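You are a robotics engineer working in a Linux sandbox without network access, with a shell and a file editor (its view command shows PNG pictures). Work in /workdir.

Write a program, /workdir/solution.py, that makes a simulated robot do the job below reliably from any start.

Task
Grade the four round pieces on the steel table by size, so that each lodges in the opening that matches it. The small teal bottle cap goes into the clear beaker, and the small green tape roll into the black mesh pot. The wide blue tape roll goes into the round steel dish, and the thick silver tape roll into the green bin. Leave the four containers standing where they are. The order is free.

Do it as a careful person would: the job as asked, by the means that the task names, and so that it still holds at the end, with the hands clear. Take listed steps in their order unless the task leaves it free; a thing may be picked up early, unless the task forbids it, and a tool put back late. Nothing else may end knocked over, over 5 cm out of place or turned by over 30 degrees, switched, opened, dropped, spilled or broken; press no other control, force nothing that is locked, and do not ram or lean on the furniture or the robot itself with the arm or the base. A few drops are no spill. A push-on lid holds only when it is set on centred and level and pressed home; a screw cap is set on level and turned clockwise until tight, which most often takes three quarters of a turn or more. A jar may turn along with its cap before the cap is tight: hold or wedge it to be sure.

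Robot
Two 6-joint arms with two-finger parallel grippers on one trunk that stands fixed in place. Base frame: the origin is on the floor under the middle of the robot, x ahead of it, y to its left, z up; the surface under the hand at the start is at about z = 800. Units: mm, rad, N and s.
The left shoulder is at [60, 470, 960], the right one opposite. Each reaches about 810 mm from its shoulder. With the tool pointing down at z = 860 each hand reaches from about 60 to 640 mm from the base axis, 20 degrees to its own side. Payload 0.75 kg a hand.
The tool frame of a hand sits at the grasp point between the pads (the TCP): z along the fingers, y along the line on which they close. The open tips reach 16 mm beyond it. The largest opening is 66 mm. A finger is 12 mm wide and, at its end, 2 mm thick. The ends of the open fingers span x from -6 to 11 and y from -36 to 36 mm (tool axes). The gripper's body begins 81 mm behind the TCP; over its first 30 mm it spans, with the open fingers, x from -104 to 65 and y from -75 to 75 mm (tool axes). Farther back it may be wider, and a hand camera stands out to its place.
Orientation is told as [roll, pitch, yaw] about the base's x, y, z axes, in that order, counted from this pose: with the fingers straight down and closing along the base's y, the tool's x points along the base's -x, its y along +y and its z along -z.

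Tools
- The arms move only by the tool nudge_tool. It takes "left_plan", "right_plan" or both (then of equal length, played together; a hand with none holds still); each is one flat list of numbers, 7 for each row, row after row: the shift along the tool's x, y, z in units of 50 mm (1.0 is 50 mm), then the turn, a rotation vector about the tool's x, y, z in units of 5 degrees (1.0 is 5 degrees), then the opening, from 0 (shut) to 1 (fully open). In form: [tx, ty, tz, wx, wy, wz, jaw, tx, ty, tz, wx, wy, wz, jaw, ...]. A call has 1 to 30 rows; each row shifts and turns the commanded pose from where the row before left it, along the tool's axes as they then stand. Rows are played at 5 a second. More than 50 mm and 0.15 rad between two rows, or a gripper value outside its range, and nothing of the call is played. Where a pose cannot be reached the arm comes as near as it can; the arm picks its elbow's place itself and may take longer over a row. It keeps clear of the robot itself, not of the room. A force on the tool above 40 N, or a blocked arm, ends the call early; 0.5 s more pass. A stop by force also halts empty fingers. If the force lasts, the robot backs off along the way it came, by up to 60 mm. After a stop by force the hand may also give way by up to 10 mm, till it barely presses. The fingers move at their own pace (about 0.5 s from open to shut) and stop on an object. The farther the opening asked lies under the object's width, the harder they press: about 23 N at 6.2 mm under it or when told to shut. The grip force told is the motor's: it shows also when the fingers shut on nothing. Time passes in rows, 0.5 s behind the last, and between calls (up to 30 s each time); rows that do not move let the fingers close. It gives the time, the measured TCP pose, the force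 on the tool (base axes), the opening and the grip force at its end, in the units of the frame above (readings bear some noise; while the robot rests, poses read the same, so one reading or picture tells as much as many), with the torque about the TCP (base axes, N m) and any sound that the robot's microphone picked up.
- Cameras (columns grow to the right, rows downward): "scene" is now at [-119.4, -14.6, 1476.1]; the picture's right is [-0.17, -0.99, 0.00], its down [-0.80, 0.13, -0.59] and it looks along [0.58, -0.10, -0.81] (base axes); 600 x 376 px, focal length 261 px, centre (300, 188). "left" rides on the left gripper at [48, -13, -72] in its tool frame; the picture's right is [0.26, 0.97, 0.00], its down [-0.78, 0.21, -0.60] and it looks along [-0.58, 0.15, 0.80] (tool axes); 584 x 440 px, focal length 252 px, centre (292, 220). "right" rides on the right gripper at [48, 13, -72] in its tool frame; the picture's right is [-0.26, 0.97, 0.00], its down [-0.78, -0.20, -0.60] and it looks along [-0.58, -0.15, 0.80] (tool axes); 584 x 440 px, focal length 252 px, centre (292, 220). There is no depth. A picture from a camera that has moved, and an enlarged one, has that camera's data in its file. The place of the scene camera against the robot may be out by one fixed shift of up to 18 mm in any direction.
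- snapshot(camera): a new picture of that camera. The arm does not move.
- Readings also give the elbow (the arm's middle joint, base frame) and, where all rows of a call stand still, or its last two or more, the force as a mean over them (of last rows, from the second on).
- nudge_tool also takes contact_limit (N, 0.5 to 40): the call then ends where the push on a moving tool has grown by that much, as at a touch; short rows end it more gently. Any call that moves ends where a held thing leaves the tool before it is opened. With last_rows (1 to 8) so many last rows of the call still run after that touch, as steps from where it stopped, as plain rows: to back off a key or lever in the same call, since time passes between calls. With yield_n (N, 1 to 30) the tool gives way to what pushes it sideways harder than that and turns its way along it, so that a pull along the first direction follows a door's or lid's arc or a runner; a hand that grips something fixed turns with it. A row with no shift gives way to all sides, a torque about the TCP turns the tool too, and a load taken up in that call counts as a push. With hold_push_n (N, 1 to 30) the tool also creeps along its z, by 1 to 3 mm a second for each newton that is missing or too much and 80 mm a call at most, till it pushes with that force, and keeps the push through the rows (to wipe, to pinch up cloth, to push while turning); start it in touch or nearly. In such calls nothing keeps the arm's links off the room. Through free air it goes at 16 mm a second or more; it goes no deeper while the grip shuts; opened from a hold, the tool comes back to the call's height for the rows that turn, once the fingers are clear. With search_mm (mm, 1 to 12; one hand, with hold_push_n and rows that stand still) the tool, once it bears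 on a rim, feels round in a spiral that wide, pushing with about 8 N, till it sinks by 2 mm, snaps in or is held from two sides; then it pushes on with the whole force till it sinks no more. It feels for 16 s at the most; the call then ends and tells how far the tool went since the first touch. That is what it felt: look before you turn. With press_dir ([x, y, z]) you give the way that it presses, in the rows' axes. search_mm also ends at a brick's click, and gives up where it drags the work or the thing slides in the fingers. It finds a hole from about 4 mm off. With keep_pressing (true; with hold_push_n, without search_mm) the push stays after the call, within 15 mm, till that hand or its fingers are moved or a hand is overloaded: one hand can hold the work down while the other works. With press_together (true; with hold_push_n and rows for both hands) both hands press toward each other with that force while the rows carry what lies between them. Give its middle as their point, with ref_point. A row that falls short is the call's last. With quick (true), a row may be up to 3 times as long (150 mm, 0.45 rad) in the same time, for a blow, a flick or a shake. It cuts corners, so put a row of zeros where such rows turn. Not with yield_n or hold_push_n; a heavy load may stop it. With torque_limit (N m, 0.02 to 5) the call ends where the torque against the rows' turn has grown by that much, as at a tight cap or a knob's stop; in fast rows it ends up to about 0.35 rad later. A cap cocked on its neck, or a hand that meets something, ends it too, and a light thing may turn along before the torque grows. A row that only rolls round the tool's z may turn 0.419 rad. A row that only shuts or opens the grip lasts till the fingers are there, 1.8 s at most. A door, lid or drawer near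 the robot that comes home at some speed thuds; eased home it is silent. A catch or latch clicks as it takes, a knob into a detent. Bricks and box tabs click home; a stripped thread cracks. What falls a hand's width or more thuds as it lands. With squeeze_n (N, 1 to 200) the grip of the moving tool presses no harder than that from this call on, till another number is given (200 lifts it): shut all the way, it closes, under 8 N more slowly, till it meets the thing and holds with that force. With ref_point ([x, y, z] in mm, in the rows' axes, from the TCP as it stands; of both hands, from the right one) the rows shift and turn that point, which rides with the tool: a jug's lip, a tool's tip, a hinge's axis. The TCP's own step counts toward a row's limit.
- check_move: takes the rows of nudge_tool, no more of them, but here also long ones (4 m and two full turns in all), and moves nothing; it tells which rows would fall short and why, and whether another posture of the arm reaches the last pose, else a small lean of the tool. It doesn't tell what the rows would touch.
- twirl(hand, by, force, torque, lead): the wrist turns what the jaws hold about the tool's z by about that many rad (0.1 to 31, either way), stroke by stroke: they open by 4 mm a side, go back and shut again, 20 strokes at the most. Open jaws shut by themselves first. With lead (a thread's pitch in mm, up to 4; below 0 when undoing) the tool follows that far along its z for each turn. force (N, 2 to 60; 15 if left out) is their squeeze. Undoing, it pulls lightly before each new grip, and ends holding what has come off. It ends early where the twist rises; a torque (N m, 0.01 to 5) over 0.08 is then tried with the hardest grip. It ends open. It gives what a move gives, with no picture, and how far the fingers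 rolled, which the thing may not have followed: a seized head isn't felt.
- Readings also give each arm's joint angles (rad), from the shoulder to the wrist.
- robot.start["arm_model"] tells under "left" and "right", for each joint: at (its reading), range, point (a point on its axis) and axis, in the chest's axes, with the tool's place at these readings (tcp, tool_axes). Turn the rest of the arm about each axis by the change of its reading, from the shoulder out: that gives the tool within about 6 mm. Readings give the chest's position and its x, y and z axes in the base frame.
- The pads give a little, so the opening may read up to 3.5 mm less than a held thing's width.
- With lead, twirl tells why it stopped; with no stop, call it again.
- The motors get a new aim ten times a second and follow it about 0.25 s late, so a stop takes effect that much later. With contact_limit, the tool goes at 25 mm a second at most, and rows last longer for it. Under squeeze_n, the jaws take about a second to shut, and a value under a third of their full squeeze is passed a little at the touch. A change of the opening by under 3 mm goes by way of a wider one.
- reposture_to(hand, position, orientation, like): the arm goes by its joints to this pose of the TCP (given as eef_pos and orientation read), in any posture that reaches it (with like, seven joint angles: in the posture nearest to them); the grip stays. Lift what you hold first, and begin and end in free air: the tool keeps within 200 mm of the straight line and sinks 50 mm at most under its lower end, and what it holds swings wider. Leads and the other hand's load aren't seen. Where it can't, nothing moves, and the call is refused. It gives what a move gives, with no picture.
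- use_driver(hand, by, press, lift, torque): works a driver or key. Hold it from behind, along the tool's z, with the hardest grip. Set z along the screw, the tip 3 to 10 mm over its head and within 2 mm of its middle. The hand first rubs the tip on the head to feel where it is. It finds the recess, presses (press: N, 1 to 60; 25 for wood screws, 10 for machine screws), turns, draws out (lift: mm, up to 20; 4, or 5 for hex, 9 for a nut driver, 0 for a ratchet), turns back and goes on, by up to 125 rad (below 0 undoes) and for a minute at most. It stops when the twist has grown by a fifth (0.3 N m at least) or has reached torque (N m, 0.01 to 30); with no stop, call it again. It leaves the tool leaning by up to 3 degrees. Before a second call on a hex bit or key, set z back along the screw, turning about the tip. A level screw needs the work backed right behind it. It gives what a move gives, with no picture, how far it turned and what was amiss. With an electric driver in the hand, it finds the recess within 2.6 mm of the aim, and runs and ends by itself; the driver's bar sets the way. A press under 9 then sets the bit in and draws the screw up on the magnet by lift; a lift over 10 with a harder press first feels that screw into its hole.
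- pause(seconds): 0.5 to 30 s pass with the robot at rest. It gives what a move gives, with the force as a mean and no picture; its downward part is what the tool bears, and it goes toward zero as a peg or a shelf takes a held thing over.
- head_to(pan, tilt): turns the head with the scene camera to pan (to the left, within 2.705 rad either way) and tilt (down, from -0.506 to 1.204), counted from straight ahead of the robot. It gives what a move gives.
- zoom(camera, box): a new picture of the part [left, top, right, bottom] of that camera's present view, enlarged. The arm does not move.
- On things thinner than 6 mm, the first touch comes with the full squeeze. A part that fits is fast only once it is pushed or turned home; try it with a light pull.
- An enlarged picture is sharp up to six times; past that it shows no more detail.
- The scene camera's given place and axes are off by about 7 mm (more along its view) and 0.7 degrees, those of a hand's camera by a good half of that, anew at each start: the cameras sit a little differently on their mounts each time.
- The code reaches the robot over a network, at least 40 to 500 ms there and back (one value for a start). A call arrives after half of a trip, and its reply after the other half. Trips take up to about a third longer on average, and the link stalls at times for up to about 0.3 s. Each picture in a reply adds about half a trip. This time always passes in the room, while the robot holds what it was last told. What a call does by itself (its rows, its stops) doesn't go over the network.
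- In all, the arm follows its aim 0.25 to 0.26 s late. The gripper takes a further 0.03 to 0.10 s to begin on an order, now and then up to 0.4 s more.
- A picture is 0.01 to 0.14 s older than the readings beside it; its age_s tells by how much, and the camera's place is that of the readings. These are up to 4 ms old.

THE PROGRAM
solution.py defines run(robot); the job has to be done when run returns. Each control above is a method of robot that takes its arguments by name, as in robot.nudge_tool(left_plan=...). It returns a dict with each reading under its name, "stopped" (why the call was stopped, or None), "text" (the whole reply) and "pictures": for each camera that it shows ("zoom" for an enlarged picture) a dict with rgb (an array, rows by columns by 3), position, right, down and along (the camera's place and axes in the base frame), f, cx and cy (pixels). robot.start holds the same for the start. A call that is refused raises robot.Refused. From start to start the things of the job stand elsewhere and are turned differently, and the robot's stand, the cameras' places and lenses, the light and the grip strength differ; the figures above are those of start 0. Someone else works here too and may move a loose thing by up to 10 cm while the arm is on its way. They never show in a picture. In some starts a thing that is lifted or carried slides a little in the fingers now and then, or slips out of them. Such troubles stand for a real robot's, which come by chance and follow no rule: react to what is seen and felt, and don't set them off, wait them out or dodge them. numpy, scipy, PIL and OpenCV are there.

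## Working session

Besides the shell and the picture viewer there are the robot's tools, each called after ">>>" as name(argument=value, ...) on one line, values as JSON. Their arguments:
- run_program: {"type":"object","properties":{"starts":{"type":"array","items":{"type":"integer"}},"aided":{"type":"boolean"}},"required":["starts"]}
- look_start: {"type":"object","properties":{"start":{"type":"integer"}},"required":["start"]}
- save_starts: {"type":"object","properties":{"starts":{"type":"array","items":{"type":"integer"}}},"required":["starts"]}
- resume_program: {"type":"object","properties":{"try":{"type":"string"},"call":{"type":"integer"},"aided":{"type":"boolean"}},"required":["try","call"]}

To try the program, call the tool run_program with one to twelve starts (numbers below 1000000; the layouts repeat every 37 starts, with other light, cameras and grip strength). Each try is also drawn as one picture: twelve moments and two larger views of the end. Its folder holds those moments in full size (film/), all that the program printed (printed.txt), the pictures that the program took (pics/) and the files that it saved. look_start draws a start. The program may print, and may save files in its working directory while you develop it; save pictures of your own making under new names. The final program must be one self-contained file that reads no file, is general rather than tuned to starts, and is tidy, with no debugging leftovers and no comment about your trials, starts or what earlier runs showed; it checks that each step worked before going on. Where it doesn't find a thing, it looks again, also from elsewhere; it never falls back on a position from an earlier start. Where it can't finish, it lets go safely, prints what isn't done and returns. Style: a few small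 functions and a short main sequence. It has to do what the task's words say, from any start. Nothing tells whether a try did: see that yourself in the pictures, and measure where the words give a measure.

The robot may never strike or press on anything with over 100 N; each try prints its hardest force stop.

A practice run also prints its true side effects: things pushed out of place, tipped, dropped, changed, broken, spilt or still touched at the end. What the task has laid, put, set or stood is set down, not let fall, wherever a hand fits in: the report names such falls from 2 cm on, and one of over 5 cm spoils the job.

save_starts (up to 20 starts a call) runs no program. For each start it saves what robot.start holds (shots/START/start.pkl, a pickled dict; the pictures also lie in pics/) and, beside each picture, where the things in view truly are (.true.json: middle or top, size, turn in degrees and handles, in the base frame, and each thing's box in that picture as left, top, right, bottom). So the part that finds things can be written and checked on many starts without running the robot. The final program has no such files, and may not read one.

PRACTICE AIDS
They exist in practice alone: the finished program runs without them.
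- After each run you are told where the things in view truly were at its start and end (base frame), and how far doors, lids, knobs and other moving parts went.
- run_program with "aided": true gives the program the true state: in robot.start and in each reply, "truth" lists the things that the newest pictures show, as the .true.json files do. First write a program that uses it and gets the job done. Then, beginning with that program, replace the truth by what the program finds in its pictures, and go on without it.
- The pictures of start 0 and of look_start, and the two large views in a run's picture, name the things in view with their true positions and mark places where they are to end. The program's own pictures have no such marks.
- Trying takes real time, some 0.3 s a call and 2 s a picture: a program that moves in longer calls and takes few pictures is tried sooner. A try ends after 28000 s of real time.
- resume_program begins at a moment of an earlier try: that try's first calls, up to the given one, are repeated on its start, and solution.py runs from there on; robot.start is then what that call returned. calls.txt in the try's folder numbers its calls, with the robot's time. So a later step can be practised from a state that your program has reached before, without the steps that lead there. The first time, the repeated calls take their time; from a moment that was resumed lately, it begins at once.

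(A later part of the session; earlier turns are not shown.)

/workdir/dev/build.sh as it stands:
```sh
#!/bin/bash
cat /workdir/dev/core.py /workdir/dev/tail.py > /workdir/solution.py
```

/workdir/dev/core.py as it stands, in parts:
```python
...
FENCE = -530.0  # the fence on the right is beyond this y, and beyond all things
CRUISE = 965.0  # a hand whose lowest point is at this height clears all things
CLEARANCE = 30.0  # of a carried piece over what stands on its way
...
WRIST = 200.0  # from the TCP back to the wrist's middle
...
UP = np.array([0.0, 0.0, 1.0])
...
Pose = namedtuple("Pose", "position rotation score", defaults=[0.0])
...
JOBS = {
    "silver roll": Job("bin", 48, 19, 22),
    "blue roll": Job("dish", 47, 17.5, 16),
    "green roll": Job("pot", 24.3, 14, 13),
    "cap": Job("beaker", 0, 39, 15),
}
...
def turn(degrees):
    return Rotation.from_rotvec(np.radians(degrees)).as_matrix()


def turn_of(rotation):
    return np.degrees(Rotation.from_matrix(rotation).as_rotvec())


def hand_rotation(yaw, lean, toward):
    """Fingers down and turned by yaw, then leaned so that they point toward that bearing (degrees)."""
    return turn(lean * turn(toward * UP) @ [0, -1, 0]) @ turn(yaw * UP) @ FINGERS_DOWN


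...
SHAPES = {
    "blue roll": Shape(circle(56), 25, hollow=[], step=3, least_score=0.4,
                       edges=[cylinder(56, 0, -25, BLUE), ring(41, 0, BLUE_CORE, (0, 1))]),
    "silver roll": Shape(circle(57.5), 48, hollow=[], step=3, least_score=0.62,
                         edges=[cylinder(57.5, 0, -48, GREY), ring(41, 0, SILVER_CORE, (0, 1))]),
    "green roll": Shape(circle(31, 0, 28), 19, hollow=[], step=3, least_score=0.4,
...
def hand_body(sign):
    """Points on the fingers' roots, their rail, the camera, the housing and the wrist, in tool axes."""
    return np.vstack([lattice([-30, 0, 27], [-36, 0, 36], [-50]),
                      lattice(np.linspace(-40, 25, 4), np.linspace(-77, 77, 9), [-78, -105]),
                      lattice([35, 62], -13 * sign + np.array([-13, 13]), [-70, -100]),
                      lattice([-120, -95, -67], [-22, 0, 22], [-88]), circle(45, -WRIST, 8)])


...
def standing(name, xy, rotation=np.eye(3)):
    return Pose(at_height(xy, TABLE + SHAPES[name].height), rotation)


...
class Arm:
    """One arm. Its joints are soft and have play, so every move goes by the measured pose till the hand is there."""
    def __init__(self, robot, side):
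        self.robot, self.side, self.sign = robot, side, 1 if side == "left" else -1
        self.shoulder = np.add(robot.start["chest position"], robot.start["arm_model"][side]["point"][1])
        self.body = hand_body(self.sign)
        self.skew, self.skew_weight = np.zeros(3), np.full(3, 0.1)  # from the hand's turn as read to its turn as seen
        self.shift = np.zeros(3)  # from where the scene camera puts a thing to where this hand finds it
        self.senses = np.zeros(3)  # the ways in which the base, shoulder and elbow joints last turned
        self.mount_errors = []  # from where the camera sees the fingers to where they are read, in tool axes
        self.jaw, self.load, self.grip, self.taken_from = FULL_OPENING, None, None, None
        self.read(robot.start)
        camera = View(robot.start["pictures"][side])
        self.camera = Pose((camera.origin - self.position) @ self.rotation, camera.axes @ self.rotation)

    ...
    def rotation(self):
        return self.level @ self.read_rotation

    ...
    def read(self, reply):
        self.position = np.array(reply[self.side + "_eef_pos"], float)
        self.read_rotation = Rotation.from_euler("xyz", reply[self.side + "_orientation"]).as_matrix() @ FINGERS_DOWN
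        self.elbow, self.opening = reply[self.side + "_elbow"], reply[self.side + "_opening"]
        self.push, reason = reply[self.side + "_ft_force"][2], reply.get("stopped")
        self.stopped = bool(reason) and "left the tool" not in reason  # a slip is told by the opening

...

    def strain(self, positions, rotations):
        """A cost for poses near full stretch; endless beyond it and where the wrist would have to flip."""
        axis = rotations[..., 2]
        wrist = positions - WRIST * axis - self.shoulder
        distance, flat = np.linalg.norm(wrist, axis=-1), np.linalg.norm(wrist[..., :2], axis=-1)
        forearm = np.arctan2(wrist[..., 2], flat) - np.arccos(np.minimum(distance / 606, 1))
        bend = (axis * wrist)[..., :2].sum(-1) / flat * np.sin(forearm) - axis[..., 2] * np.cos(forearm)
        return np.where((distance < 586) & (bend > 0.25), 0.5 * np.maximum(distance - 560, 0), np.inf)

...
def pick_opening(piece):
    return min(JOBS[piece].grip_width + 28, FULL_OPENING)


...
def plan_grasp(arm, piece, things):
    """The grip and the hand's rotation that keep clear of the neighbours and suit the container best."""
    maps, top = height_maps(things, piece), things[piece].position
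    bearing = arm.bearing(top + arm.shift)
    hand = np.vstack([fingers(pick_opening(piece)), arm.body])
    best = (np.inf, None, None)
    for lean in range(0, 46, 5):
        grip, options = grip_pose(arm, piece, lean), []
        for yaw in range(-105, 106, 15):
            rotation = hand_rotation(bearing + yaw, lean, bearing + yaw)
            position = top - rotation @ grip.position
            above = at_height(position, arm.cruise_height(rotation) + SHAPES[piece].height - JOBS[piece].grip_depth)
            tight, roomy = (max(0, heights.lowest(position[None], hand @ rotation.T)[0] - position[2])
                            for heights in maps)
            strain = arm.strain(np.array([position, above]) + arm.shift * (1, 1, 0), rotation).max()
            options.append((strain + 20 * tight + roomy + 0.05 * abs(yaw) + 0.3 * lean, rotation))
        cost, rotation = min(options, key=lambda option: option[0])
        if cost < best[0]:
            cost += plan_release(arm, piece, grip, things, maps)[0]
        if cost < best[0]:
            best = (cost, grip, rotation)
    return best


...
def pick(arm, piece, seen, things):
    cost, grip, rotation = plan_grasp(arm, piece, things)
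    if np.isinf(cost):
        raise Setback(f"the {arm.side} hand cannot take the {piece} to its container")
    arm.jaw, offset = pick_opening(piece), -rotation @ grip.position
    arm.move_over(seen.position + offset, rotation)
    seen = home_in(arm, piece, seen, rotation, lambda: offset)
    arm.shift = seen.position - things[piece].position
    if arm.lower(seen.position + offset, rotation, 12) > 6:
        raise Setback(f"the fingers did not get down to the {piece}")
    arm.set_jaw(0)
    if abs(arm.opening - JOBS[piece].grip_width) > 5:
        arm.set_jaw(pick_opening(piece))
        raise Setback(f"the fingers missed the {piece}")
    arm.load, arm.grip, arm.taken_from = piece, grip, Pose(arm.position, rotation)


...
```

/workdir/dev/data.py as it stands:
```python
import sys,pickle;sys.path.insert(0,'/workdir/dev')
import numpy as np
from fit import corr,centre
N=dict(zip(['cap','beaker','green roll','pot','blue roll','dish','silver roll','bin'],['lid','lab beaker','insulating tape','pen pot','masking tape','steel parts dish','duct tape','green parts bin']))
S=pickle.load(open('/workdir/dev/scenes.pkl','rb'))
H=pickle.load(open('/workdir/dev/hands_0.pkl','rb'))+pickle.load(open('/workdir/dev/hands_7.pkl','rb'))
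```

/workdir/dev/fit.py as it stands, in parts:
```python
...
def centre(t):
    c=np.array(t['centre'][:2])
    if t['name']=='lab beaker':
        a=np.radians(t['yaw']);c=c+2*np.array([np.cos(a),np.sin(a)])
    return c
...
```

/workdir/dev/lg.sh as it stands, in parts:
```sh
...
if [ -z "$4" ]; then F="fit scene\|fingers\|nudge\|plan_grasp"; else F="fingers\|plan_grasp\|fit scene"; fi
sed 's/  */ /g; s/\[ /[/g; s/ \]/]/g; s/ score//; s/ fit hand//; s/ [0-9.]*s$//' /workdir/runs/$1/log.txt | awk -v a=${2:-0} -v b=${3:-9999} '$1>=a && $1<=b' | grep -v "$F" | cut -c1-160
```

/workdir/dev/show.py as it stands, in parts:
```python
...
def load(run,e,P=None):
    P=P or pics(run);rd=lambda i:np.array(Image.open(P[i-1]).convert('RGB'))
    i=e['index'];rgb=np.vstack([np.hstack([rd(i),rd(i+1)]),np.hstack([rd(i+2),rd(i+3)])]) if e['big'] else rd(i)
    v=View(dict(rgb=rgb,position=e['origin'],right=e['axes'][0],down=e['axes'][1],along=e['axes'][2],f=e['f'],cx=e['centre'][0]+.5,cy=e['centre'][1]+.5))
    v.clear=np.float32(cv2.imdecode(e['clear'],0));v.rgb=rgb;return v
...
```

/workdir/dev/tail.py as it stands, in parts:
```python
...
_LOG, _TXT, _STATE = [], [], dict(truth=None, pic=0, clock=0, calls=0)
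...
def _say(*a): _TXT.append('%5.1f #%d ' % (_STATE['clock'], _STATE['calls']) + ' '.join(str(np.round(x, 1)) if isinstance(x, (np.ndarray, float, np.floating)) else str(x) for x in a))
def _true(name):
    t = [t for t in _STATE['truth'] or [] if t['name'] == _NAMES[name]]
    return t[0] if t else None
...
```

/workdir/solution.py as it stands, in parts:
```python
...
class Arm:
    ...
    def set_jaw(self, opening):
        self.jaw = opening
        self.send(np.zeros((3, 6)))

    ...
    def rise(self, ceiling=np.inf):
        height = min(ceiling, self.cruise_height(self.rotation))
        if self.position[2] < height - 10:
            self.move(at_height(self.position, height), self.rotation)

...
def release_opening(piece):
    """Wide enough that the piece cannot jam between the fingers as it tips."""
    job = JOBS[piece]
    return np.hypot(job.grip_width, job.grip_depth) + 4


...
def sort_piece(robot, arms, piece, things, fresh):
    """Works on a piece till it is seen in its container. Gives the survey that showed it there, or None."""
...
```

```bash
cd /workdir/dev; python3 t_plan.py > /tmp/plan_before.txt; python3 - <<'E'
s=open('core.py').read()
def rep(a,b):
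    global s
    assert s.count(a)==1,(a,s.count(a))
    s=s.replace(a,b)
rep('''CRUISE = 965.0''','''TRUNK_FRONT, TRUNK_TOP = 165.0, 1025.0  # the x and z within which a hand may meet the robot's trunk or shoulders
CRUISE = 965.0''')
rep('''    def strain(self, positions, rotations):
        """A cost for poses near full stretch; endless beyond it and where the wrist would have to flip."""
        axis = rotations[..., 2]
        wrist = positions - WRIST * axis - self.shoulder
''','''    def strain(self, positions, rotation):
        """A cost for poses near the trunk or full stretch; endless beyond that and where the wrist has to flip."""
        body = positions[..., None, :] + self.body @ rotation.T
        cramp = ((TRUNK_FRONT - body[..., 0]) * (body[..., 2] < TRUNK_TOP)).clip(0).max(-1)
        axis = rotation[:, 2]
        wrist = positions - WRIST * axis - self.shoulder
''')
rep('''np.sin(forearm) - axis[..., 2] * np.cos(forearm)
        return np.where((distance < 586) & (bend > 0.25), 0.5 * np.maximum(distance - 560, 0), np.inf)''',
'''np.sin(forearm) - axis[2] * np.cos(forearm)
        return np.where((distance < 586) & (bend > 0.25), cramp + 0.5 * np.maximum(distance - 560, 0), np.inf)''')
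rep('''        self.jaw, self.load, self.grip, self.taken_from''','''        self.failed_grasps = []
        self.jaw, self.load, self.grip, self.taken_from''')
rep('''            options.append((strain + 20 * tight + roomy + 0.05 * abs(yaw) + 0.3 * lean, rotation))''',
'''            failures = sum(np.linalg.norm(top - failed.position) < 30 and
                           np.linalg.norm(turn_of(rotation @ failed.rotation.T)) < 25 for failed in arm.failed_grasps)
            options.append((strain + 20 * tight + roomy + 15 * failures + 0.05 * abs(yaw) + 0.3 * lean, rotation))''')
rep('''    arm.jaw, offset = pick_opening(piece), -rotation @ grip.position
''','''    arm.failed_grasps.append(Pose(things[piece].position, rotation))  # till the piece is held
    arm.jaw, offset = pick_opening(piece), -rotation @ grip.position
''')
rep('''    arm.load, arm.grip, arm.taken_from = piece, grip, Pose(arm.position, rotation)
''','''    arm.failed_grasps.pop()
    arm.load, arm.grip, arm.taken_from = piece, grip, Pose(arm.position, rotation)
''')
open('core.py','w').write(s)
E
python3 t_plan.py > /tmp/plan_after.txt; diff <(sed 's/ [0-9.]*s$//' /tmp/plan_before.txt) <(sed 's/ [0-9.]*s$//' /tmp/plan_after.txt); cut -c1-200 /tmp/plan_after.txt | head -5; awk 'length>120' core.py; ls ../shots | wc -l
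```

```text
13,14c13,14
< 12 | r 249 466 L0 y0 c0>L0 y-90 t0 f0 | l 372 453 L0 y0 c0>L0 y0 t0 f0 | r 433 514 L10 y0 c3>L25 y-44 t25 f46 | r 516 612 L5 y-30 c3>L30 y0 t24 f73
< 13 | r 261 487 L0 y0 c0>L5 y-59 t4 f4 | l 375 627 L30 y30 c10>L30 y-15 t2 f2 | r 406 503 L0 y0 c0>L30 y-90 t30 f49 | r 530 629 L10 y-15 c3>L35 y0 t24 f76
---
> 12 | r 249 466 L0 y0 c0>L0 y-90 t0 f0 | l 372 453 L0 y15 c0>L0 y0 t0 f0 | r 433 514 L10 y0 c3>L25 y-44 t25 f46 | r 516 612 L5 y-30 c3>L30 y0 t24 f73
> 13 | r 261 487 L0 y0 c0>L5 y-59 t4 f4 | l 375 627 L25 y15 c8>L30 y-15 t5 f5 | r 406 503 L0 y-30 c1>L30 y-90 t30 f49 | r 530 629 L10 y-15 c3>L35 y0 t24 f76
16c16
< 15 | r 299 471 L0 y0 c0>L0 y60 t0 f6 | l 322 602 L20 y0 c5>L25 y0 t4 f4 | r 415 614 L0 y0 c0>L35 y-90 t35 f54 | l 483 519 L0 y45 c2>L5 y0 t4 f70
---
> 15 | r 299 471 L0 y0 c0>L0 y60 t0 f6 | l 322 602 L25 y-75 c11>L25 y-15 t2 f2 | r 415 614 L0 y0 c0>L35 y-90 t35 f54 | l 483 519 L0 y45 c2>L5 y0 t4 f70
0 | r 391 595 L15 y0 c4>L35 y-24 t27 f23 | l 503 606 L25 y0 c7>L25 y-15 t2 f2 | r 453 613 L0 y0 c0>L35 y-90 t35 f54 | r 516 599 L5 y0 c1>L25 y0 t19 f72 1.9s
1 | r 327 560 L0 y0 c0>L25 y-12 t25 f22 | l 485 624 L30 y0 c9>L30 y-15 t2 f2 | r 429 582 L0 y0 c0>L30 y-58 t29 f50 | l 571 696 L20 y0 c6>L50 y0 t30 f78 1.4s
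2 | r 340 567 L0 y0 c0>L30 y3 t30 f25 | l 335 530 L0 y0 c0>L0 y-45 t0 f0 | r 442 611 L0 y0 c0>L35 y-90 t35 f54 | l 519 647 L5 y0 c1>L40 y0 t35 f77 1.7s
3 | r 280 525 L0 y0 c0>L0 y60 t0 f6 | l 457 584 L20 y0 c6>L20 y0 t0 f0 | r 403 553 L0 y0 c0>L30 y-44 t30 f55 | r 493 556 L0 y-15 c0>L15 y0 t15 f71 2.0s
4 | r 261 478 L0 y0 c0>L0 y60 t0 f6 | l 310 614 L20 y0 c6>L25 y-15 t5 f5 | r 472 607 L0 y0 c0>L30 y-90 t29 f49 | l 508 533 L0 y0 c0>L15 y0 t15 f71 2.1s
20
```

```bash
cd /workdir/dev; cat > t_trunk3.py <<'E'
import json, itertools
from core import *
d=json.load(open('../runs/029_start33/trunk.json'))
P=[];Y=[];S=[]
for side,x,y,yaw,lean,row,why,txt in d:
    if why and 'body' not in why: continue
    zlim=955-5*(row-1) if row else 800
    sign=1 if side=='left' else -1
    for z in (817,837,860,900):
        P.append(np.array([x,y,z])+hand_body(sign)@hand_rotation(yaw,lean,yaw).T);Y.append(z<=zlim);S.append([60,470*sign])
P=np.array(P);Y=np.array(Y);S=np.array(S)
res=[]
for fx,tz,r,sz in itertools.product((140,150,160,170),(915,925,935,950),(80,90,100,110,120),(1000,1020,1040)):
    a=((fx-P[...,0])*(P[...,2]<tz)).max(1)
    b=((r-np.linalg.norm(P[...,:2]-S[:,None],axis=-1))*(P[...,2]<sz)).max(1)
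    m=np.maximum(a,b)>0
    res.append((3*(Y&~m).sum()+(m&~Y).sum(),(Y&~m).sum(),(m&~Y).sum(),fx,tz,r,sz))
for r in sorted(res)[:8]: print(*r)
print(Y.sum(),len(Y))
E
python3 t_trunk3.py
```

```text
286 9 259 140 925 90 1020
287 10 257 140 925 90 1000
290 9 263 140 925 90 1040
294 1 291 150 925 80 1000
294 1 291 150 925 80 1020
294 1 291 150 925 80 1040
298 20 238 140 925 80 1000
298 20 238 140 925 80 1020
616 1336
```

```bash
cd /workdir/dev; cat >> t_trunk3.py <<'E'
fx,tz,r,sz=150,925,90,1020
a=((fx-P[...,0])*(P[...,2]<tz)).max(1)
b=((r-np.linalg.norm(P[...,:2]-S[:,None],axis=-1))*(P[...,2]<sz)).max(1)
c=np.maximum(a,b)
print('blocked: cost pct',np.percentile(c[Y],[0,5,25,50,75]).round(), ' free:',np.percentile(c[~Y],[50,60,75,90,95,100]).round())
print((a>0)[~Y].sum(),(b>0)[~Y].sum())
i=np.flatnonzero((c>0)&~Y)[::25]
for k in i: print(P[k].mean(0).round(),a[k].round(),b[k].round())
E
python3 t_trunk3.py | tail -16
```

```text
616 1336
blocked: cost pct [ 2. 17. 37. 62. 82.]  free: [ -0.   2.  20.  52.  65. 132.]
255 83
[ 190. -519.  995.] 0.0 27.0
[ 210. -429.  955.] -0.0 2.0
[ 140. -329.  995.] 0.0 13.0
[ 163. -346.  953.] 60.0 0.0
[ 223. -346.  910.] 6.0 -0.0
[ 188. -190.  955.] 11.0 -0.0
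[ 196. -195.  910.] 22.0 -0.0
[164. -51. 955.] 35.0 -0.0
[146. -59. 939.] 62.0 -0.0
[140. 199. 955.] 47.0 -0.0
[126. 199. 939.] 82.0 -0.0
[223. 216. 910.] 6.0 -0.0
[203. 416. 993.] 0.0 10.0
```

```bash
cd /workdir/dev; python3 - <<'E'
s=open('core.py').read()
def rep(a,b):
    global s
    assert s.count(a)==1,(a,s.count(a))
    s=s.replace(a,b)
rep('''TRUNK_FRONT, TRUNK_TOP = 165.0, 1025.0  # the x and z within which a hand may meet the robot's trunk or shoulders
''','''TRUNK_FRONT, TRUNK_TOP = 160.0, 930.0  # a hand keeps clear of the robot's trunk beyond this x or above this z
SHOULDER_RADIUS, SHOULDER_TOP = 100.0, 1020.0
''')
rep('''    def strain(self, positions, rotation):
        """A cost for poses near the trunk or full stretch; endless beyond that and where the wrist has to flip."""
        body = positions[..., None, :] + self.body @ rotation.T
        cramp = ((TRUNK_FRONT - body[..., 0]) * (body[..., 2] < TRUNK_TOP)).clip(0).max(-1)
        axis''','''    def cramp(self, positions, rotation):
        """How far the hand would reach into the room that the trunk and the shoulder need."""
        x, y, z = np.moveaxis(positions[..., None, :] + self.body @ rotation.T, -1, 0)
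        shoulder = (SHOULDER_RADIUS - np.hypot(x - self.shoulder[0], y - self.shoulder[1])) * (z < SHOULDER_TOP)
        return np.maximum((TRUNK_FRONT - x) * (z < TRUNK_TOP), shoulder).clip(0).max(-1)

    def strain(self, positions, rotation):
        """A cost for poses that are cramped or near full stretch; endless beyond it and where the wrist would flip."""
        axis''')
rep('''        return np.where((distance < 586) & (bend > 0.25), cramp + 0.5 * np.maximum(distance - 560, 0), np.inf)''',
'''        cost = self.cramp(positions, rotation) + 0.5 * np.maximum(distance - 560, 0)
        return np.where((distance < 586) & (bend > 0.25), cost, np.inf)''')
open('core.py','w').write(s)
E
python3 t_plan.py > /tmp/plan_after.txt; diff <(sed 's/ [0-9.]*s$//' /tmp/plan_before.txt) <(sed 's/ [0-9.]*s$//' /tmp/plan_after.txt); awk 'length>120' core.py; awk '{print $NF}' /tmp/plan_before.txt | head -5;  awk '{print $NF}' /tmp/plan_after.txt | head -5
cat > t_near.py <<'E'
import sys,pickle,json
from core import *
from data import N,centre
class R: pass
r=R();r.start=pickle.load(open('/workdir/shots/3/start.pkl','rb'))
tr=json.load(open('/workdir/shots/3/pics/000_scene.true.json'));tr=tr['things'] if isinstance(tr,dict) else tr
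T={t['name']:t for t in tr}
base={n:standing(n,centre(T[N[n]]),turn(UP*T[N[n]]['yaw']*(n=='bin'))) for n in SHAPES}
print({n:p.position[:2].round().tolist() for n,p in base.items()})
arms=[Arm(r,h) for h in('left','right')]
for piece in JOBS:
  line=piece
  for xy in ((241,-225),(215,-225),(225,-430),(225,100),(230,300)):
    things=dict(base);things[piece]=standing(piece,np.array(xy,float))
    plans=[plan_grasp(a,piece,things) for a in arms];k=int(np.argmin([p[0] for p in plans]));c,g,Rr=plans[k]
    if g is None: line+=' | NONE';continue
    pos=things[piece].position-Rr@g.position
    line+=' | %s tcp%s yaw%d L%d cr%d c%d'%(arms[k].side[0],pos[:2].round().astype(int),np.degrees(np.arctan2(-Rr[0,1],Rr[1,1])),round(np.degrees(np.arccos(-Rr[2,2]))),arms[k].cramp(pos,Rr),c)
  print(line)
E
python3 t_near.py
```

```text
13,14c13,14
< 12 | r 249 466 L0 y0 c0>L0 y-90 t0 f0 | l 372 453 L0 y0 c0>L0 y0 t0 f0 | r 433 514 L10 y0 c3>L25 y-44 t25 f46 | r 516 612 L5 y-30 c3>L30 y0 t24 f73
< 13 | r 261 487 L0 y0 c0>L5 y-59 t4 f4 | l 375 627 L30 y30 c10>L30 y-15 t2 f2 | r 406 503 L0 y0 c0>L30 y-90 t30 f49 | r 530 629 L10 y-15 c3>L35 y0 t24 f76
---
> 12 | r 249 466 L0 y0 c0>L0 y-90 t0 f0 | l 372 453 L0 y15 c0>L0 y0 t0 f0 | r 433 514 L10 y0 c3>L25 y-44 t25 f46 | r 516 612 L5 y-30 c3>L30 y0 t24 f73
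> 13 | r 261 487 L0 y0 c0>L5 y-59 t4 f4 | l 375 627 L30 y30 c10>L30 y-15 t2 f2 | r 406 503 L0 y-30 c1>L30 y-90 t30 f49 | r 530 629 L10 y-15 c3>L35 y0 t24 f76
16c16
< 15 | r 299 471 L0 y0 c0>L0 y60 t0 f6 | l 322 602 L20 y0 c5>L25 y0 t4 f4 | r 415 614 L0 y0 c0>L35 y-90 t35 f54 | l 483 519 L0 y45 c2>L5 y0 t4 f70
---
> 15 | r 299 471 L0 y0 c0>L0 y60 t0 f6 | l 322 602 L25 y30 c9>L25 y-15 t2 f2 | r 415 614 L0 y0 c0>L35 y-90 t35 f54 | l 483 519 L0 y45 c2>L5 y0 t4 f70
1.5s
0.8s
1.1s
1.5s
1.2s
2.3s
1.5s
2.1s
2.4s
2.4s
{'blue roll': [348.0, 115.0], 'silver roll': [336.0, -518.0], 'green roll': [370.0, -212.0], 'cap': [350.0, -71.0], 'bin': [571.0, -346.0], 'dish': [566.0, 177.0], 'pot': [540.0, -195.0], 'beaker': [454.0, -77.0]}/workdir/dev/t_near.py:18: RuntimeWarning: invalid value encountered in arccos
  line+=' | %s tcp%s yaw%d L%d cr%d c%d'%(arms[k].side[0],pos[:2].round().astype(int),np.degrees(np.arctan2(-Rr[0,1],Rr[1,1])),round(np.degrees(np.arccos(-Rr[2,2]))),arms[k].cramp(pos,Rr),c)
Traceback (most recent call last):
  File "/workdir/dev/t_near.py", line 18, in <module>
    line+=' | %s tcp%s yaw%d L%d cr%d c%d'%(arms[k].side[0],pos[:2].round().astype(int),np.degrees(np.arctan2(-Rr[0,1],Rr[1,1])),round(np.degrees(np.arccos(-Rr[2,2]))),arms[k].cramp(pos,Rr),c)
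                                                                                                                                 ~~~~~^^^^^^^^^^^^^^^^^^^^^^^^^^^^^^^^^
ValueError: cannot convert float NaN to integer
```

```bash
cd /workdir/dev; sed -i 's/np.arccos(-Rr\[2,2\])/np.arccos(min(1,-Rr[2,2]))/' t_near.py; python3 t_near.py | tail -4; python3 - <<'E'
import json
from data import N,centre
for s in range(20):
    tr=json.load(open(f'/workdir/shots/{s}/pics/000_scene.true.json'));tr=tr['things'] if isinstance(tr,dict) else tr
    T={t['name']:t for t in tr}
    print(s,[[round(v) for v in T[N[n]]['centre'][:2]] for n in ('silver roll','blue roll','green roll','cap')])
E
```

```text
silver roll | r tcp[ 238 -177] yaw8 L0 cr0 c10 | r tcp[ 233 -180] yaw-17 L0 cr0 c11 | r tcp[ 230 -382] yaw-1 L0 cr0 c8 | r tcp[200  59] yaw148 L20 cr8 c35 | NONE
blue roll | NONE | l tcp[ 168 -218] yaw-92 L45 cr67 c88 | NONE | l tcp[206 143] yaw-155 L20 cr0 c13 | l tcp[253 259] yaw29 L20 cr0 c12
green roll | r tcp[ 229 -203] yaw38 L0 cr0 c62 | r tcp[ 226 -203] yaw-17 L0 cr0 c65 | r tcp[ 230 -406] yaw-1 L0 cr0 c62 | r tcp[210  81] yaw133 L35 cr0 c76 | NONE
cap | r tcp[ 243 -222] yaw53 L0 cr0 c74 | r tcp[ 219 -226] yaw-17 L0 cr0 c78 | r tcp[ 229 -429] yaw13 L0 cr0 c74 | r tcp[226  97] yaw118 L35 cr0 c85 | l tcp[233 298] yaw-30 L5 cr1 c86
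0 [[416, -307], [395, 94], [406, -177], [400, -81]]
1 [[382, -411], [410, 134], [411, -223], [400, 10]]
2 [[354, -299], [336, 280], [381, -165], [350, 39]]
3 [[336, -518], [348, 115], [370, -212], [350, -71]]
4 [[285, -336], [326, 309], [319, -75], [300, 22]]
5 [[347, -259], [341, 253], [347, -58], [350, 97]]
6 [[339, -333], [323, 48], [350, -165], [350, -87]]
7 [[330, -386], [389, 241], [319, -95], [350, 22]]
8 [[329, -248], [326, 196], [345, -131], [350, 30]]
9 [[324, -185], [335, 301], [357, -19], [350, 161]]
10 [[373, -446], [422, 140], [340, -111], [350, -1]]
11 [[315, -268], [311, 265], [391, -17], [315, 70]]
12 [[270, -335], [268, 161], [299, -108], [300, -12]]
13 [[299, -365], [308, 188], [246, -108], [300, 3]]
14 [[344, -448], [341, 120], [343, -120], [350, -42]]
15 [[296, -286], [277, 231], [277, -116], [300, 50]]
16 [[383, -316], [441, 233], [413, -81], [400, 14]]
17 [[298, -421], [288, 92], [301, -142], [300, -57]]
18 [[334, -149], [356, 212], [331, 17], [350, 114]]
19 [[331, -429], [356, 97], [431, -45], [350, -52]]
```

```bash
cd /workdir; dev/build.sh; cat >> solution.py <<'E'

def _only(robot): sort_piece(robot,[Arm(robot,s) for s in ("left","right")],"silver roll",{},None)
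_run0=_only
E
sed -n 20,40p runs/026_start33/calls.txt | cut -c1-150
```

```text
20 33.1 s snapshot
21 35.0 s nudge_tool
22 36.6 s nudge_tool
23 37.9 s nudge_tool
24 39.4 s nudge_tool
25 43.1 s nudge_tool
26 45.2 s nudge_tool
27 46.3 s nudge_tool
28 46.5 s zoom
29 46.7 s zoom
30 47.0 s zoom
31 47.3 s zoom
32 59.4 s nudge_tool
33 59.6 s snapshot
34 62.7 s nudge_tool
35 63.8 s nudge_tool
36 64.0 s snapshot
37 66.6 s nudge_tool
38 68.1 s nudge_tool
39 69.5 s nudge_tool
40 70.7 s nudge_tool
```

>>> resume_program(try="026_start33", call=27)

```text
start 33: the program ran to its end; ended at 137 s after 58 calls; force stops 0; side effects: none; picture: runs/030_start33/film.png
truly, at the start (base frame, mm): lid middle [300.0, -20.0, 812.0], turned -90.0 degrees; lab beaker middle [506.0, -39.0, 847.0], turned 6.0 degrees; insulating tape middle [270.0, -125.0, 809.0], turned 88.0 degrees; pen pot middle [395.0, -108.0, 849.0], turned -174.0 degrees; masking tape middle [311.0, 185.0, 812.0], turned -139.0 degrees; steel parts dish middle [570.0, 162.0, 821.0], turned 139.0 degrees; duct tape middle [289.0, -303.0, 824.0], turned -80.0 degrees; green parts bin middle [493.0, -318.0, 862.0], turned -172.0 degrees
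truly, at the end (base frame, mm): lid middle [300.0, -20.0, 812.0], turned -90.0 degrees; lab beaker middle [506.0, -39.0, 847.0], turned 6.0 degrees; insulating tape middle [270.0, -125.0, 809.0], turned 88.0 degrees; pen pot middle [395.0, -108.0, 849.0], turned -174.0 degrees; masking tape middle [311.0, 185.0, 812.0], turned -139.0 degrees; steel parts dish middle [570.0, 162.0, 821.0], turned 139.0 degrees; duct tape middle [499.0, -353.0, 828.0], turned -69.0 degrees; green parts bin middle [493.0, -318.0, 862.0], turned -171.0 degrees
clock 136 real 219 calls 58
```

```bash
cd /workdir; wc -l runs/026_start31/calls.txt; sed -n 130,200p runs/026_start31/calls.txt | awk '{printf "%s:%s:%s  ", $1,$2,substr($4,1,4)}'; echo; cat runs/026_start31/printed.txt; ls runs/026_start31; dev/build.sh; cat >> solution.py <<'E'

def _only(robot): sort_piece(robot,[Arm(robot,s) for s in ("left","right")],"cap",{},None)
_run0=_only
_send0=Arm.send
def _send(s, rows):
    _send0(s, rows)
    if s.position[2] < 935 and s.position[0] > 480:
        r = s.robot.snapshot(camera=s.side); t=_true('beaker'); c=_true('cap')
        _say('      TRUE beaker', t and t['centre'], 'cap', c and c['centre'], 'pic', _STATE['pic'])
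Arm.send=_send
E
```

```text
183 runs/026_start31/calls.txt
130:203.4:nudg  131:206.5:nudg  132:206.6:zoom  133:206.9:zoom  134:207.2:zoom  135:207.4:zoom  136:221.2:nudg  137:222.2:nudg  138:222.4:snap  139:225.7:nudg  140:226.7:nudg  141:227.8:nudg  142:228.0:snap  143:230.7:nudg  144:232.2:nudg  145:233.6:nudg  146:234.9:nudg  147:235.1:snap  148:236.6:nudg  149:236.8:snap  150:238.6:nudg  151:240.1:nudg  152:241.2:nudg  153:242.8:nudg  154:245.7:nudg  155:249.8:nudg  156:250.8:nudg  157:251.9:nudg  158:252.1:snap  159:253.9:nudg  160:254.0:snap  161:255.7:nudg  162:256.7:nudg  163:256.9:snap  164:258.6:nudg  165:259.6:nudg  166:259.8:snap  167:261.5:nudg  168:262.6:nudg  169:262.7:snap  170:264.9:nudg  171:266.1:nudg  172:267.2:nudg  173:267.4:snap  174:269.2:nudg  175:270.9:nudg  176:272.4:nudg  177:276.2:nudg  178:277.3:nudg  179:278.4:nudg  180:278.6:zoom  181:278.8:zoom  182:279.1:zoom  183:279.3:zoom  
calls.txt
film
film.png
pics
printed.txt
solution.py
```

>>> resume_program(try="026_start31", call=135, aided=true)

```text
start 31: the program ran to its end; ended at 282 s after 63 calls; force stops 0; side effects: none; picture: runs/031_start31/film.png
truly, at the start (base frame, mm): lid middle [350.0, -58.0, 812.0], turned -90.0 degrees; lab beaker middle [586.0, -58.0, 847.0], turned -24.0 degrees; insulating tape middle [343.0, -221.0, 809.0], turned -5.0 degrees; pen pot middle [451.0, -150.0, 849.0], turned -84.0 degrees; masking tape middle [327.0, 190.0, 812.0], turned -39.0 degrees; steel parts dish middle [557.0, 218.0, 821.0], turned -62.0 degrees; duct tape middle [362.0, -360.0, 824.0], turned 91.0 degrees; green parts bin middle [581.0, -465.0, 862.0], turned 10.0 degrees
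truly, at the end (base frame, mm): lab beaker middle [587.0, -60.0, 847.0], turned -23.0 degrees; insulating tape middle [451.0, -149.0, 813.0], turned -53.0 degrees; pen pot middle [450.0, -151.0, 849.0], turned -83.0 degrees; masking tape middle [557.0, 219.0, 826.0], turned -104.0 degrees; steel parts dish middle [557.0, 218.0, 821.0], turned -63.0 degrees; duct tape middle [585.0, -484.0, 828.0], turned 57.0 degrees; green parts bin middle [581.0, -465.0, 862.0], turned 10.0 degrees
clock 281 real 168 calls 63
```

```bash
cd /workdir; grep -v "fit scene" runs/031_start31/log.txt | tail -42 | cut -c1-170; dev/build.sh; cat >> solution.py <<'E'

def _only(robot):
    arm = Arm(robot, "right"); arm.jaw = 0; arm.load = "cap"
    arm.senses = np.array([0, 1., -1.]) * 0
    def true():
        r = robot.snapshot(camera="right"); t=_true('beaker'); c=_true('cap')
        _say('      TRUE beaker', t and t['centre'], 'cap', c and c['centre'], 'pic', _STATE['pic'])
    true()
    arm.load = None
    arm.set_jaw(release_opening("cap")); true()
    arm.set_jaw(0); true()
    arm.rise(); true()
_run0=_only
E
```

```text
251.9 #29    nudge r 2 [578.7 -58.  957.2] [ -4.6 -47.2  41.4] F [-15.8 -13.7  -0.8] open 38.4 grip 32.7 
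251.9 #29 home_in beaker
253.0 #30    nudge r 2 [579.  -58.5 957.3] [ -5.3 -47.1  41.8] F [-1.2 -1.6  3.1] open 38.4 grip 32.7 
253.0 #31  fit hand pic12 cap score 0.70 [577.5 -59.3 955.4] moved [0.4 1.3 2.5] vs true [-14.5   4.7 -19.6] 0.2s
253.0 #31  fit hand pic12 beaker score 0.71 [578.5 -50.1 894.1] moved [-4.9  6.2  1.2] vs true [-7.5  7.9 -0.9] 0.2s
254.8 #32    nudge r 2 [571.  -56.2 937.5] [ -5.4 -45.9  41.7] F [2.3 1.2 5.9] open 38.4 grip 32.5 
254.8 #33  fit hand pic13 cap score 0.62 [569.3 -58.9 934.7] moved [ 0.  -1.7 -1. ] vs true [-14.7   3.1 -20.3] 0.2s
254.8 #33  fit hand pic13 beaker score 0.60 [580.1 -49.  893.1] moved [ 1.7  1.1 -1. ] vs true [-5.9  9.  -1.9] 0.2s
256.8 #34    nudge r 2 [574.6 -50.  935.3] [ -5.  -47.2  41.5] F [-12.6  -9.4   1.1] open 38.4 grip 33.7 
257.9 #35    nudge r 2 [573.7 -55.6 927.7] [ -4.7 -46.3  41. ] F [17.2 15.8 -3.7] open 38.4 grip 32.4 
257.9 #36       TRUE beaker [586.0, -58.0, 847.0] cap [587.0, -62.0, 919.0] pic 14
257.9 #37  fit hand pic15 cap score 0.64 [572.5 -58.4 925.5] moved [ 0.1 -0.   0.2] vs true [-14.5   3.6 -20.5] 0.2s
257.9 #37  fit hand pic15 beaker score 0.60 [580.  -49.  893.7] moved [-0.1  0.1  0.6] vs true [-6.   9.  -1.3] 0.2s
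259.9 #38    nudge r 2 [575.6 -50.  937.3] [ -5.4 -47.5  42. ] F [ 2.3  0.4 -6.8] open 38.4 grip 33.3 
261.0 #39    nudge r 2 [573.6 -53.8 931.1] [ -5.1 -46.6  41.7] F [11.6 10.4 -5.4] open 38.4 grip 32.3 
261.0 #40       TRUE beaker [586.0, -58.0, 847.0] cap [587.0, -61.0, 922.0] pic 16
261.0 #41  fit hand pic17 cap score 0.62 [570.8 -56.7 928. ] moved [-1.4  0.1 -0.7] vs true [-16.2   4.3 -21. ] 0.2s
261.0 #41  fit hand pic17 beaker score 0.60 [579.5 -48.9 893.7] moved [-0.5  0.1  0.1] vs true [-6.5  9.1 -1.3] 0.2s
263.1 #42    nudge r 2 [577.  -51.8 941.9] [ -4.9 -47.2  41.6] F [-1.3 -0.8 -7.6] open 38.4 grip 33.4 
264.1 #43    nudge r 2 [573.5 -55.2 931.2] [ -5.1 -46.3  41.7] F [17.5 14.1 -1.3] open 38.4 grip 33.0 
264.1 #44       TRUE beaker [586.0, -58.0, 847.0] cap [587.0, -62.0, 922.0] pic 18
264.1 #45  fit hand pic19 cap score 0.61 [571.1 -57.6 928.1] moved [0.6 0.4 0.4] vs true [-15.9   4.4 -20.9] 0.2s
264.1 #45  fit hand pic19 beaker score 0.61 [579.8 -48.9 893.2] moved [ 0.2  0.  -0.5] vs true [-6.2  9.1 -1.8] 0.2s
264.1 #45 homed beaker goal [574.  -53.2 901.6] off [  1.3   3.6 -28.2]
264.1 #45 CHECK beaker grip [ 2.4  0.3 -0.1] want [ 0.   0.  -1.3] believed [-1.4 -3.6 26.8] ERROR [ 2.4 -0.4  0.2]
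266.6 #46    nudge r 4 [573.5 -50.6 918. ] [ -5.4 -46.5  41.6] F [-3.8 -4.8  4.1] open 38.4 grip 33.4 
266.6 #47       TRUE beaker [586.0, -58.0, 847.0] cap [587.0, -57.0, 909.0] pic 20
268.4 #48    nudge r 4 [575.1 -52.5 907.8] [ -4.7 -47.1  41.1] F [0.6 1.2 5.8] open 38.4 grip 33.2 
268.4 #49       TRUE beaker [586.0, -58.0, 847.0] cap [589.0, -60.0, 897.0] pic 21
269.9 #50    nudge r 3 [574.9 -51.9 903.5] [ -5.  -47.3  42.1] F [2.4 3.1 7.5] open 38.4 grip 32.8 
269.9 #51       TRUE beaker [586.0, -58.0, 847.0] cap [589.0, -59.0, 894.0] pic 22
269.9 #52  fit hand pic23 cap score 0.58 [572.6 -53.9 900.3] moved [ 0.   0.3 -0.3] vs true [-16.4   5.1 -21.7] 0.2s
269.9 #52  fit hand pic23 beaker score 0.37 [578.3 -49.2 895.7] moved [-1.4 -0.3  2.5] vs true [-7.7  8.8  0.7] 0.1s
269.9 #52 let_go
272.3 #53    nudge r 3 [575.6 -52.1 903.5] [ -5.  -47.5  42.1] F [-1.1  0.   6.2] open 42.2 grip 0.2 
272.3 #54       TRUE beaker [587.0, -60.0, 847.0] cap [598.0, -54.0, 816.0] pic 24
274.2 #55    nudge r 3 [574.8 -53.  900. ] [ -4.8 -47.4  41.7] F [1.6 2.7 5.4] open 0.0 grip 25.2 
274.2 #56       TRUE beaker [587.0, -60.0, 847.0] cap [598.0, -54.0, 816.0] pic 25
275.9 #57    nudge r 4 [574.  -52.2 984.4] [ -4.7 -47.6  41.7] F [ 1.4  1.9 -7.3] open 0.0 grip 25.0 
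279.8 #58    nudge r 16 [ 218.4 -402.9 1125.5] [-0.4 -5.2  0.2] F [7.  4.8 6.2] open 66.1 grip 0.1 
280.9 #59    nudge r 2 [ 219.3 -400.2 1119.5] [-2.2 -3.   0.3] F [-0.1 -2.2  3.1] open 66.1 grip 0.1 
280.9 #59 survey
```

>>> resume_program(try="026_start31", call=173, aided=true)

```text
start 31: the program ran to its end; ended at 275 s after 11 calls; force stops 0; side effects: none; picture: runs/032_start31/film.png
truly, at the start (base frame, mm): lid middle [350.0, -58.0, 812.0], turned -90.0 degrees; lab beaker middle [586.0, -58.0, 847.0], turned -24.0 degrees; insulating tape middle [343.0, -221.0, 809.0], turned -5.0 degrees; pen pot middle [451.0, -150.0, 849.0], turned -84.0 degrees; masking tape middle [327.0, 190.0, 812.0], turned -39.0 degrees; steel parts dish middle [557.0, 218.0, 821.0], turned -62.0 degrees; duct tape middle [362.0, -360.0, 824.0], turned 91.0 degrees; green parts bin middle [581.0, -465.0, 862.0], turned 10.0 degrees
truly, at the end (base frame, mm): lab beaker middle [586.0, -57.0, 847.0], turned -25.0 degrees; insulating tape middle [451.0, -149.0, 813.0], turned -53.0 degrees; pen pot middle [450.0, -151.0, 849.0], turned -83.0 degrees; masking tape middle [557.0, 219.0, 826.0], turned -104.0 degrees; steel parts dish middle [557.0, 218.0, 821.0], turned -63.0 degrees; duct tape middle [585.0, -484.0, 828.0], turned 57.0 degrees; green parts bin middle [581.0, -465.0, 862.0], turned 10.0 degrees
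clock 275 real 22 calls 11
```

```bash
cd /workdir; cat > solution.py <<'E'
def run(robot):
    print(robot.start["text"][:700])
    r = robot.snapshot(camera="right")
    print([(t["name"], t["centre"]) for t in r["truth"] if t["name"] in ("lid", "lab beaker")])
E
```

```text
(no output)
```

>>> resume_program(try="026_start31", call=175, aided=true)

```text
start 31: the program ran to its end; ended at 271 s after 1 calls; force stops 0; side effects: beaker is still touched; picture: runs/033_start31/film.png
truly, at the start (base frame, mm): lid middle [350.0, -58.0, 812.0], turned -90.0 degrees; lab beaker middle [586.0, -58.0, 847.0], turned -24.0 degrees; insulating tape middle [343.0, -221.0, 809.0], turned -5.0 degrees; pen pot middle [451.0, -150.0, 849.0], turned -84.0 degrees; masking tape middle [327.0, 190.0, 812.0], turned -39.0 degrees; steel parts dish middle [557.0, 218.0, 821.0], turned -62.0 degrees; duct tape middle [362.0, -360.0, 824.0], turned 91.0 degrees; green parts bin middle [581.0, -465.0, 862.0], turned 10.0 degrees
truly, at the end (base frame, mm): lab beaker middle [574.0, -39.0, 848.0], turned -26.0 degrees; insulating tape middle [451.0, -149.0, 813.0], turned -53.0 degrees; pen pot middle [450.0, -151.0, 849.0], turned -83.0 degrees; masking tape middle [557.0, 219.0, 826.0], turned -104.0 degrees; steel parts dish middle [557.0, 218.0, 821.0], turned -63.0 degrees; green parts bin middle [581.0, -465.0, 862.0], turned 10.0 degrees
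clock: 270.9
left_eef_pos: [220.8, 400.8, 1115.6]
left_orientation: [-0.072, 0.01, 0.005]
left_ft_force: [0.0, 0.6, -0.5]
left_mean force: [-0.18, 0.03, 0.07]
left_wrist_torque: [-0.01, 0.02, -0.02]
left_opening: 66.1
left_finger_force: 0.1
left_joint angles: [0.325, -0.595, 0.0, 1.92, 0.073, 1.805, 0.347]
left_elbow: [-53.0, 508.1, 1241.9]
right_eef_pos: [572.8, -50.1, 905.7]
right_orientation: [-0.099, -0.829, 0.675]
right_ft_force: [-1.2, -0.8, 3.8]
right_mean force: [-1.54, -1.62, 4.65]
right_wrist_torque: [-0.06, -0.07, 0.02]
right_opening: 0.0
right_finger_force: 22.9
right_joint angles: [0.728, 0.698, 0.0, 1.253, -0.368, 0.389, 0.379]
right_elbow: [237.8, -311.0, 1151.9]
right joints 
[('lab beaker', [574.0, -39.0, 848.0])]
```

>>> resume_program(try="026_start31", call=174, aided=true)

```text
start 31: the program ran to its end; ended at 270 s after 1 calls; force stops 0; side effects: beaker is still touched; picture: runs/034_start31/film.png
truly, at the start (base frame, mm): lid middle [350.0, -58.0, 812.0], turned -90.0 degrees; lab beaker middle [586.0, -58.0, 847.0], turned -24.0 degrees; insulating tape middle [343.0, -221.0, 809.0], turned -5.0 degrees; pen pot middle [451.0, -150.0, 849.0], turned -84.0 degrees; masking tape middle [327.0, 190.0, 812.0], turned -39.0 degrees; steel parts dish middle [557.0, 218.0, 821.0], turned -62.0 degrees; duct tape middle [362.0, -360.0, 824.0], turned 91.0 degrees; green parts bin middle [581.0, -465.0, 862.0], turned 10.0 degrees
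truly, at the end (base frame, mm): lab beaker middle [586.0, -57.0, 848.0], turned -25.0 degrees; insulating tape middle [451.0, -149.0, 813.0], turned -53.0 degrees; pen pot middle [450.0, -151.0, 849.0], turned -83.0 degrees; masking tape middle [557.0, 219.0, 826.0], turned -104.0 degrees; steel parts dish middle [557.0, 218.0, 821.0], turned -63.0 degrees; green parts bin middle [581.0, -465.0, 862.0], turned 10.0 degrees
clock: 269.2
left_eef_pos: [220.8, 400.8, 1115.6]
left_orientation: [-0.072, 0.01, 0.005]
left_ft_force: [0.0, 0.6, -0.5]
left_mean force: [-0.18, 0.04, 0.09]
left_wrist_torque: [-0.01, 0.02, -0.02]
left_opening: 66.1
left_finger_force: 0.1
left_joint angles: [0.325, -0.595, 0.0, 1.92, 0.073, 1.805, 0.347]
left_elbow: [-53.0, 508.1, 1241.9]
right_eef_pos: [572.4, -49.9, 905.2]
right_orientation: [-0.098, -0.831, 0.67]
right_ft_force: [3.5, 3.1, 5.4]
right_mean force: [2.05, 1.59, 5.34]
right_wrist_torque: [-0.22, 0.31, -0.19]
right_opening: 43.3
right_finger_force: 0.0
right_joint angles: [0.728, 0.698, 0.0, 1.255, -0.377, 0.387, 0.389]
right_elbow: [237.8, -311.0, 1151.9]
right joints allow
[('lab beaker', [586.0, -57.0, 848.0])]
```

```bash
cd /workdir; cp dev/core.py solution.py; ls runs/034_start31/pics runs/033_start31/pics runs/026_start31/pics | tail -22; python3 - <<'E'
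from PIL import Image
import glob
fs=[sorted(glob.glob('/workdir/runs/026_start31/pics/*right.png'))[-1],sorted(glob.glob('/workdir/runs/034_start31/pics/*right.png'))[-1],sorted(glob.glob('/workdir/runs/033_start31/pics/*right.png'))[-1]]
print(fs)
ims=[Image.open(f).convert('RGB').crop((150,130,450,400)).resize((600,540),Image.LANCZOS) for f in fs]
o=Image.new('RGB',(1800,540))
for i,m in enumerate(ims): o.paste(m,(600*i,0))
o.save('/tmp/a.png')
E
```

```text
195_right.json
195_right.png
198_right.json
198_right.png
203_right.json
203_right.png
210_zoom.json
210_zoom.png
211_zoom.json
211_zoom.png
213_zoom.json
213_zoom.png
214_zoom.json
214_zoom.png

runs/033_start31/pics:
209_right.json
209_right.png

runs/034_start31/pics:
208_right.json
208_right.png
['/workdir/runs/026_start31/pics/203_right.png', '/workdir/runs/034_start31/pics/208_right.png', '/workdir/runs/033_start31/pics/209_right.png']
```

View /tmp/a.png

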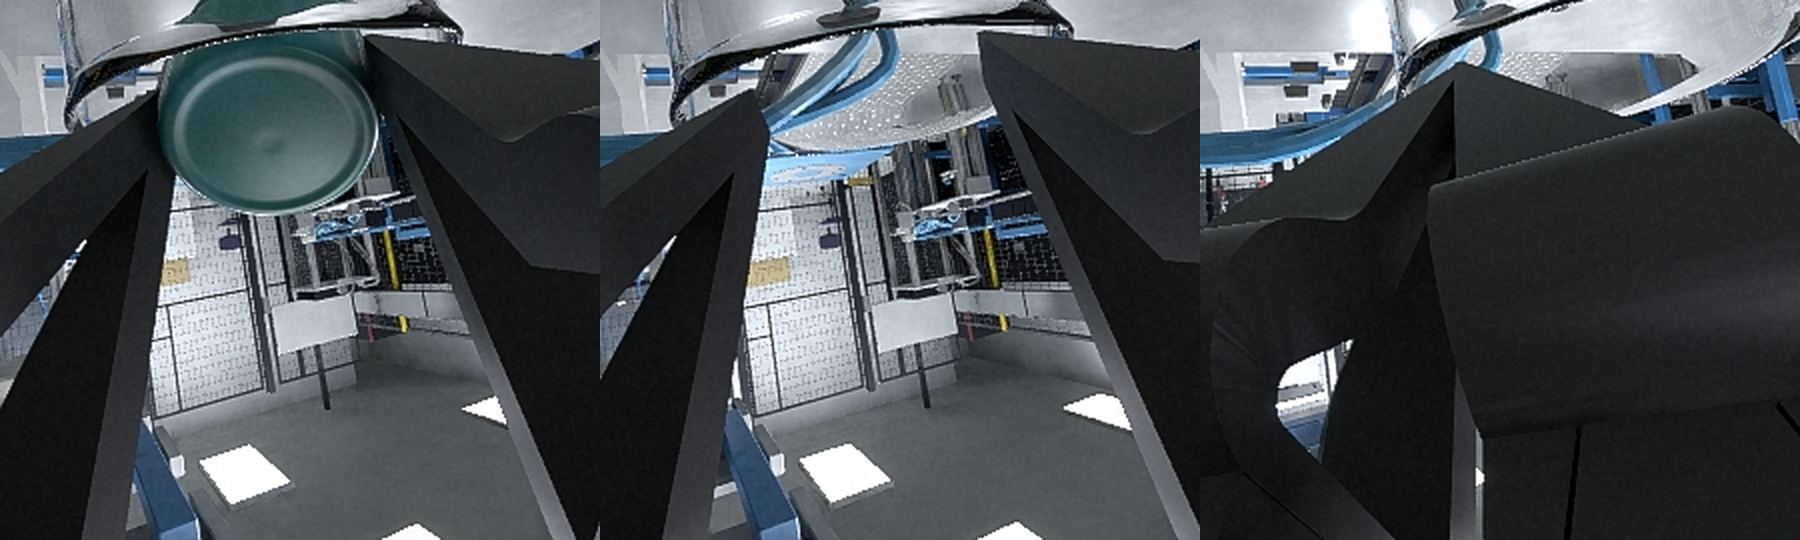

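```bash
cd /workdir; cp dev/core.py solution.py; cp dev/core.py dev/core_v7.py; python3 -c "import ast;ast.parse(open('solution.py').read())"
```

```text
(no output)
```

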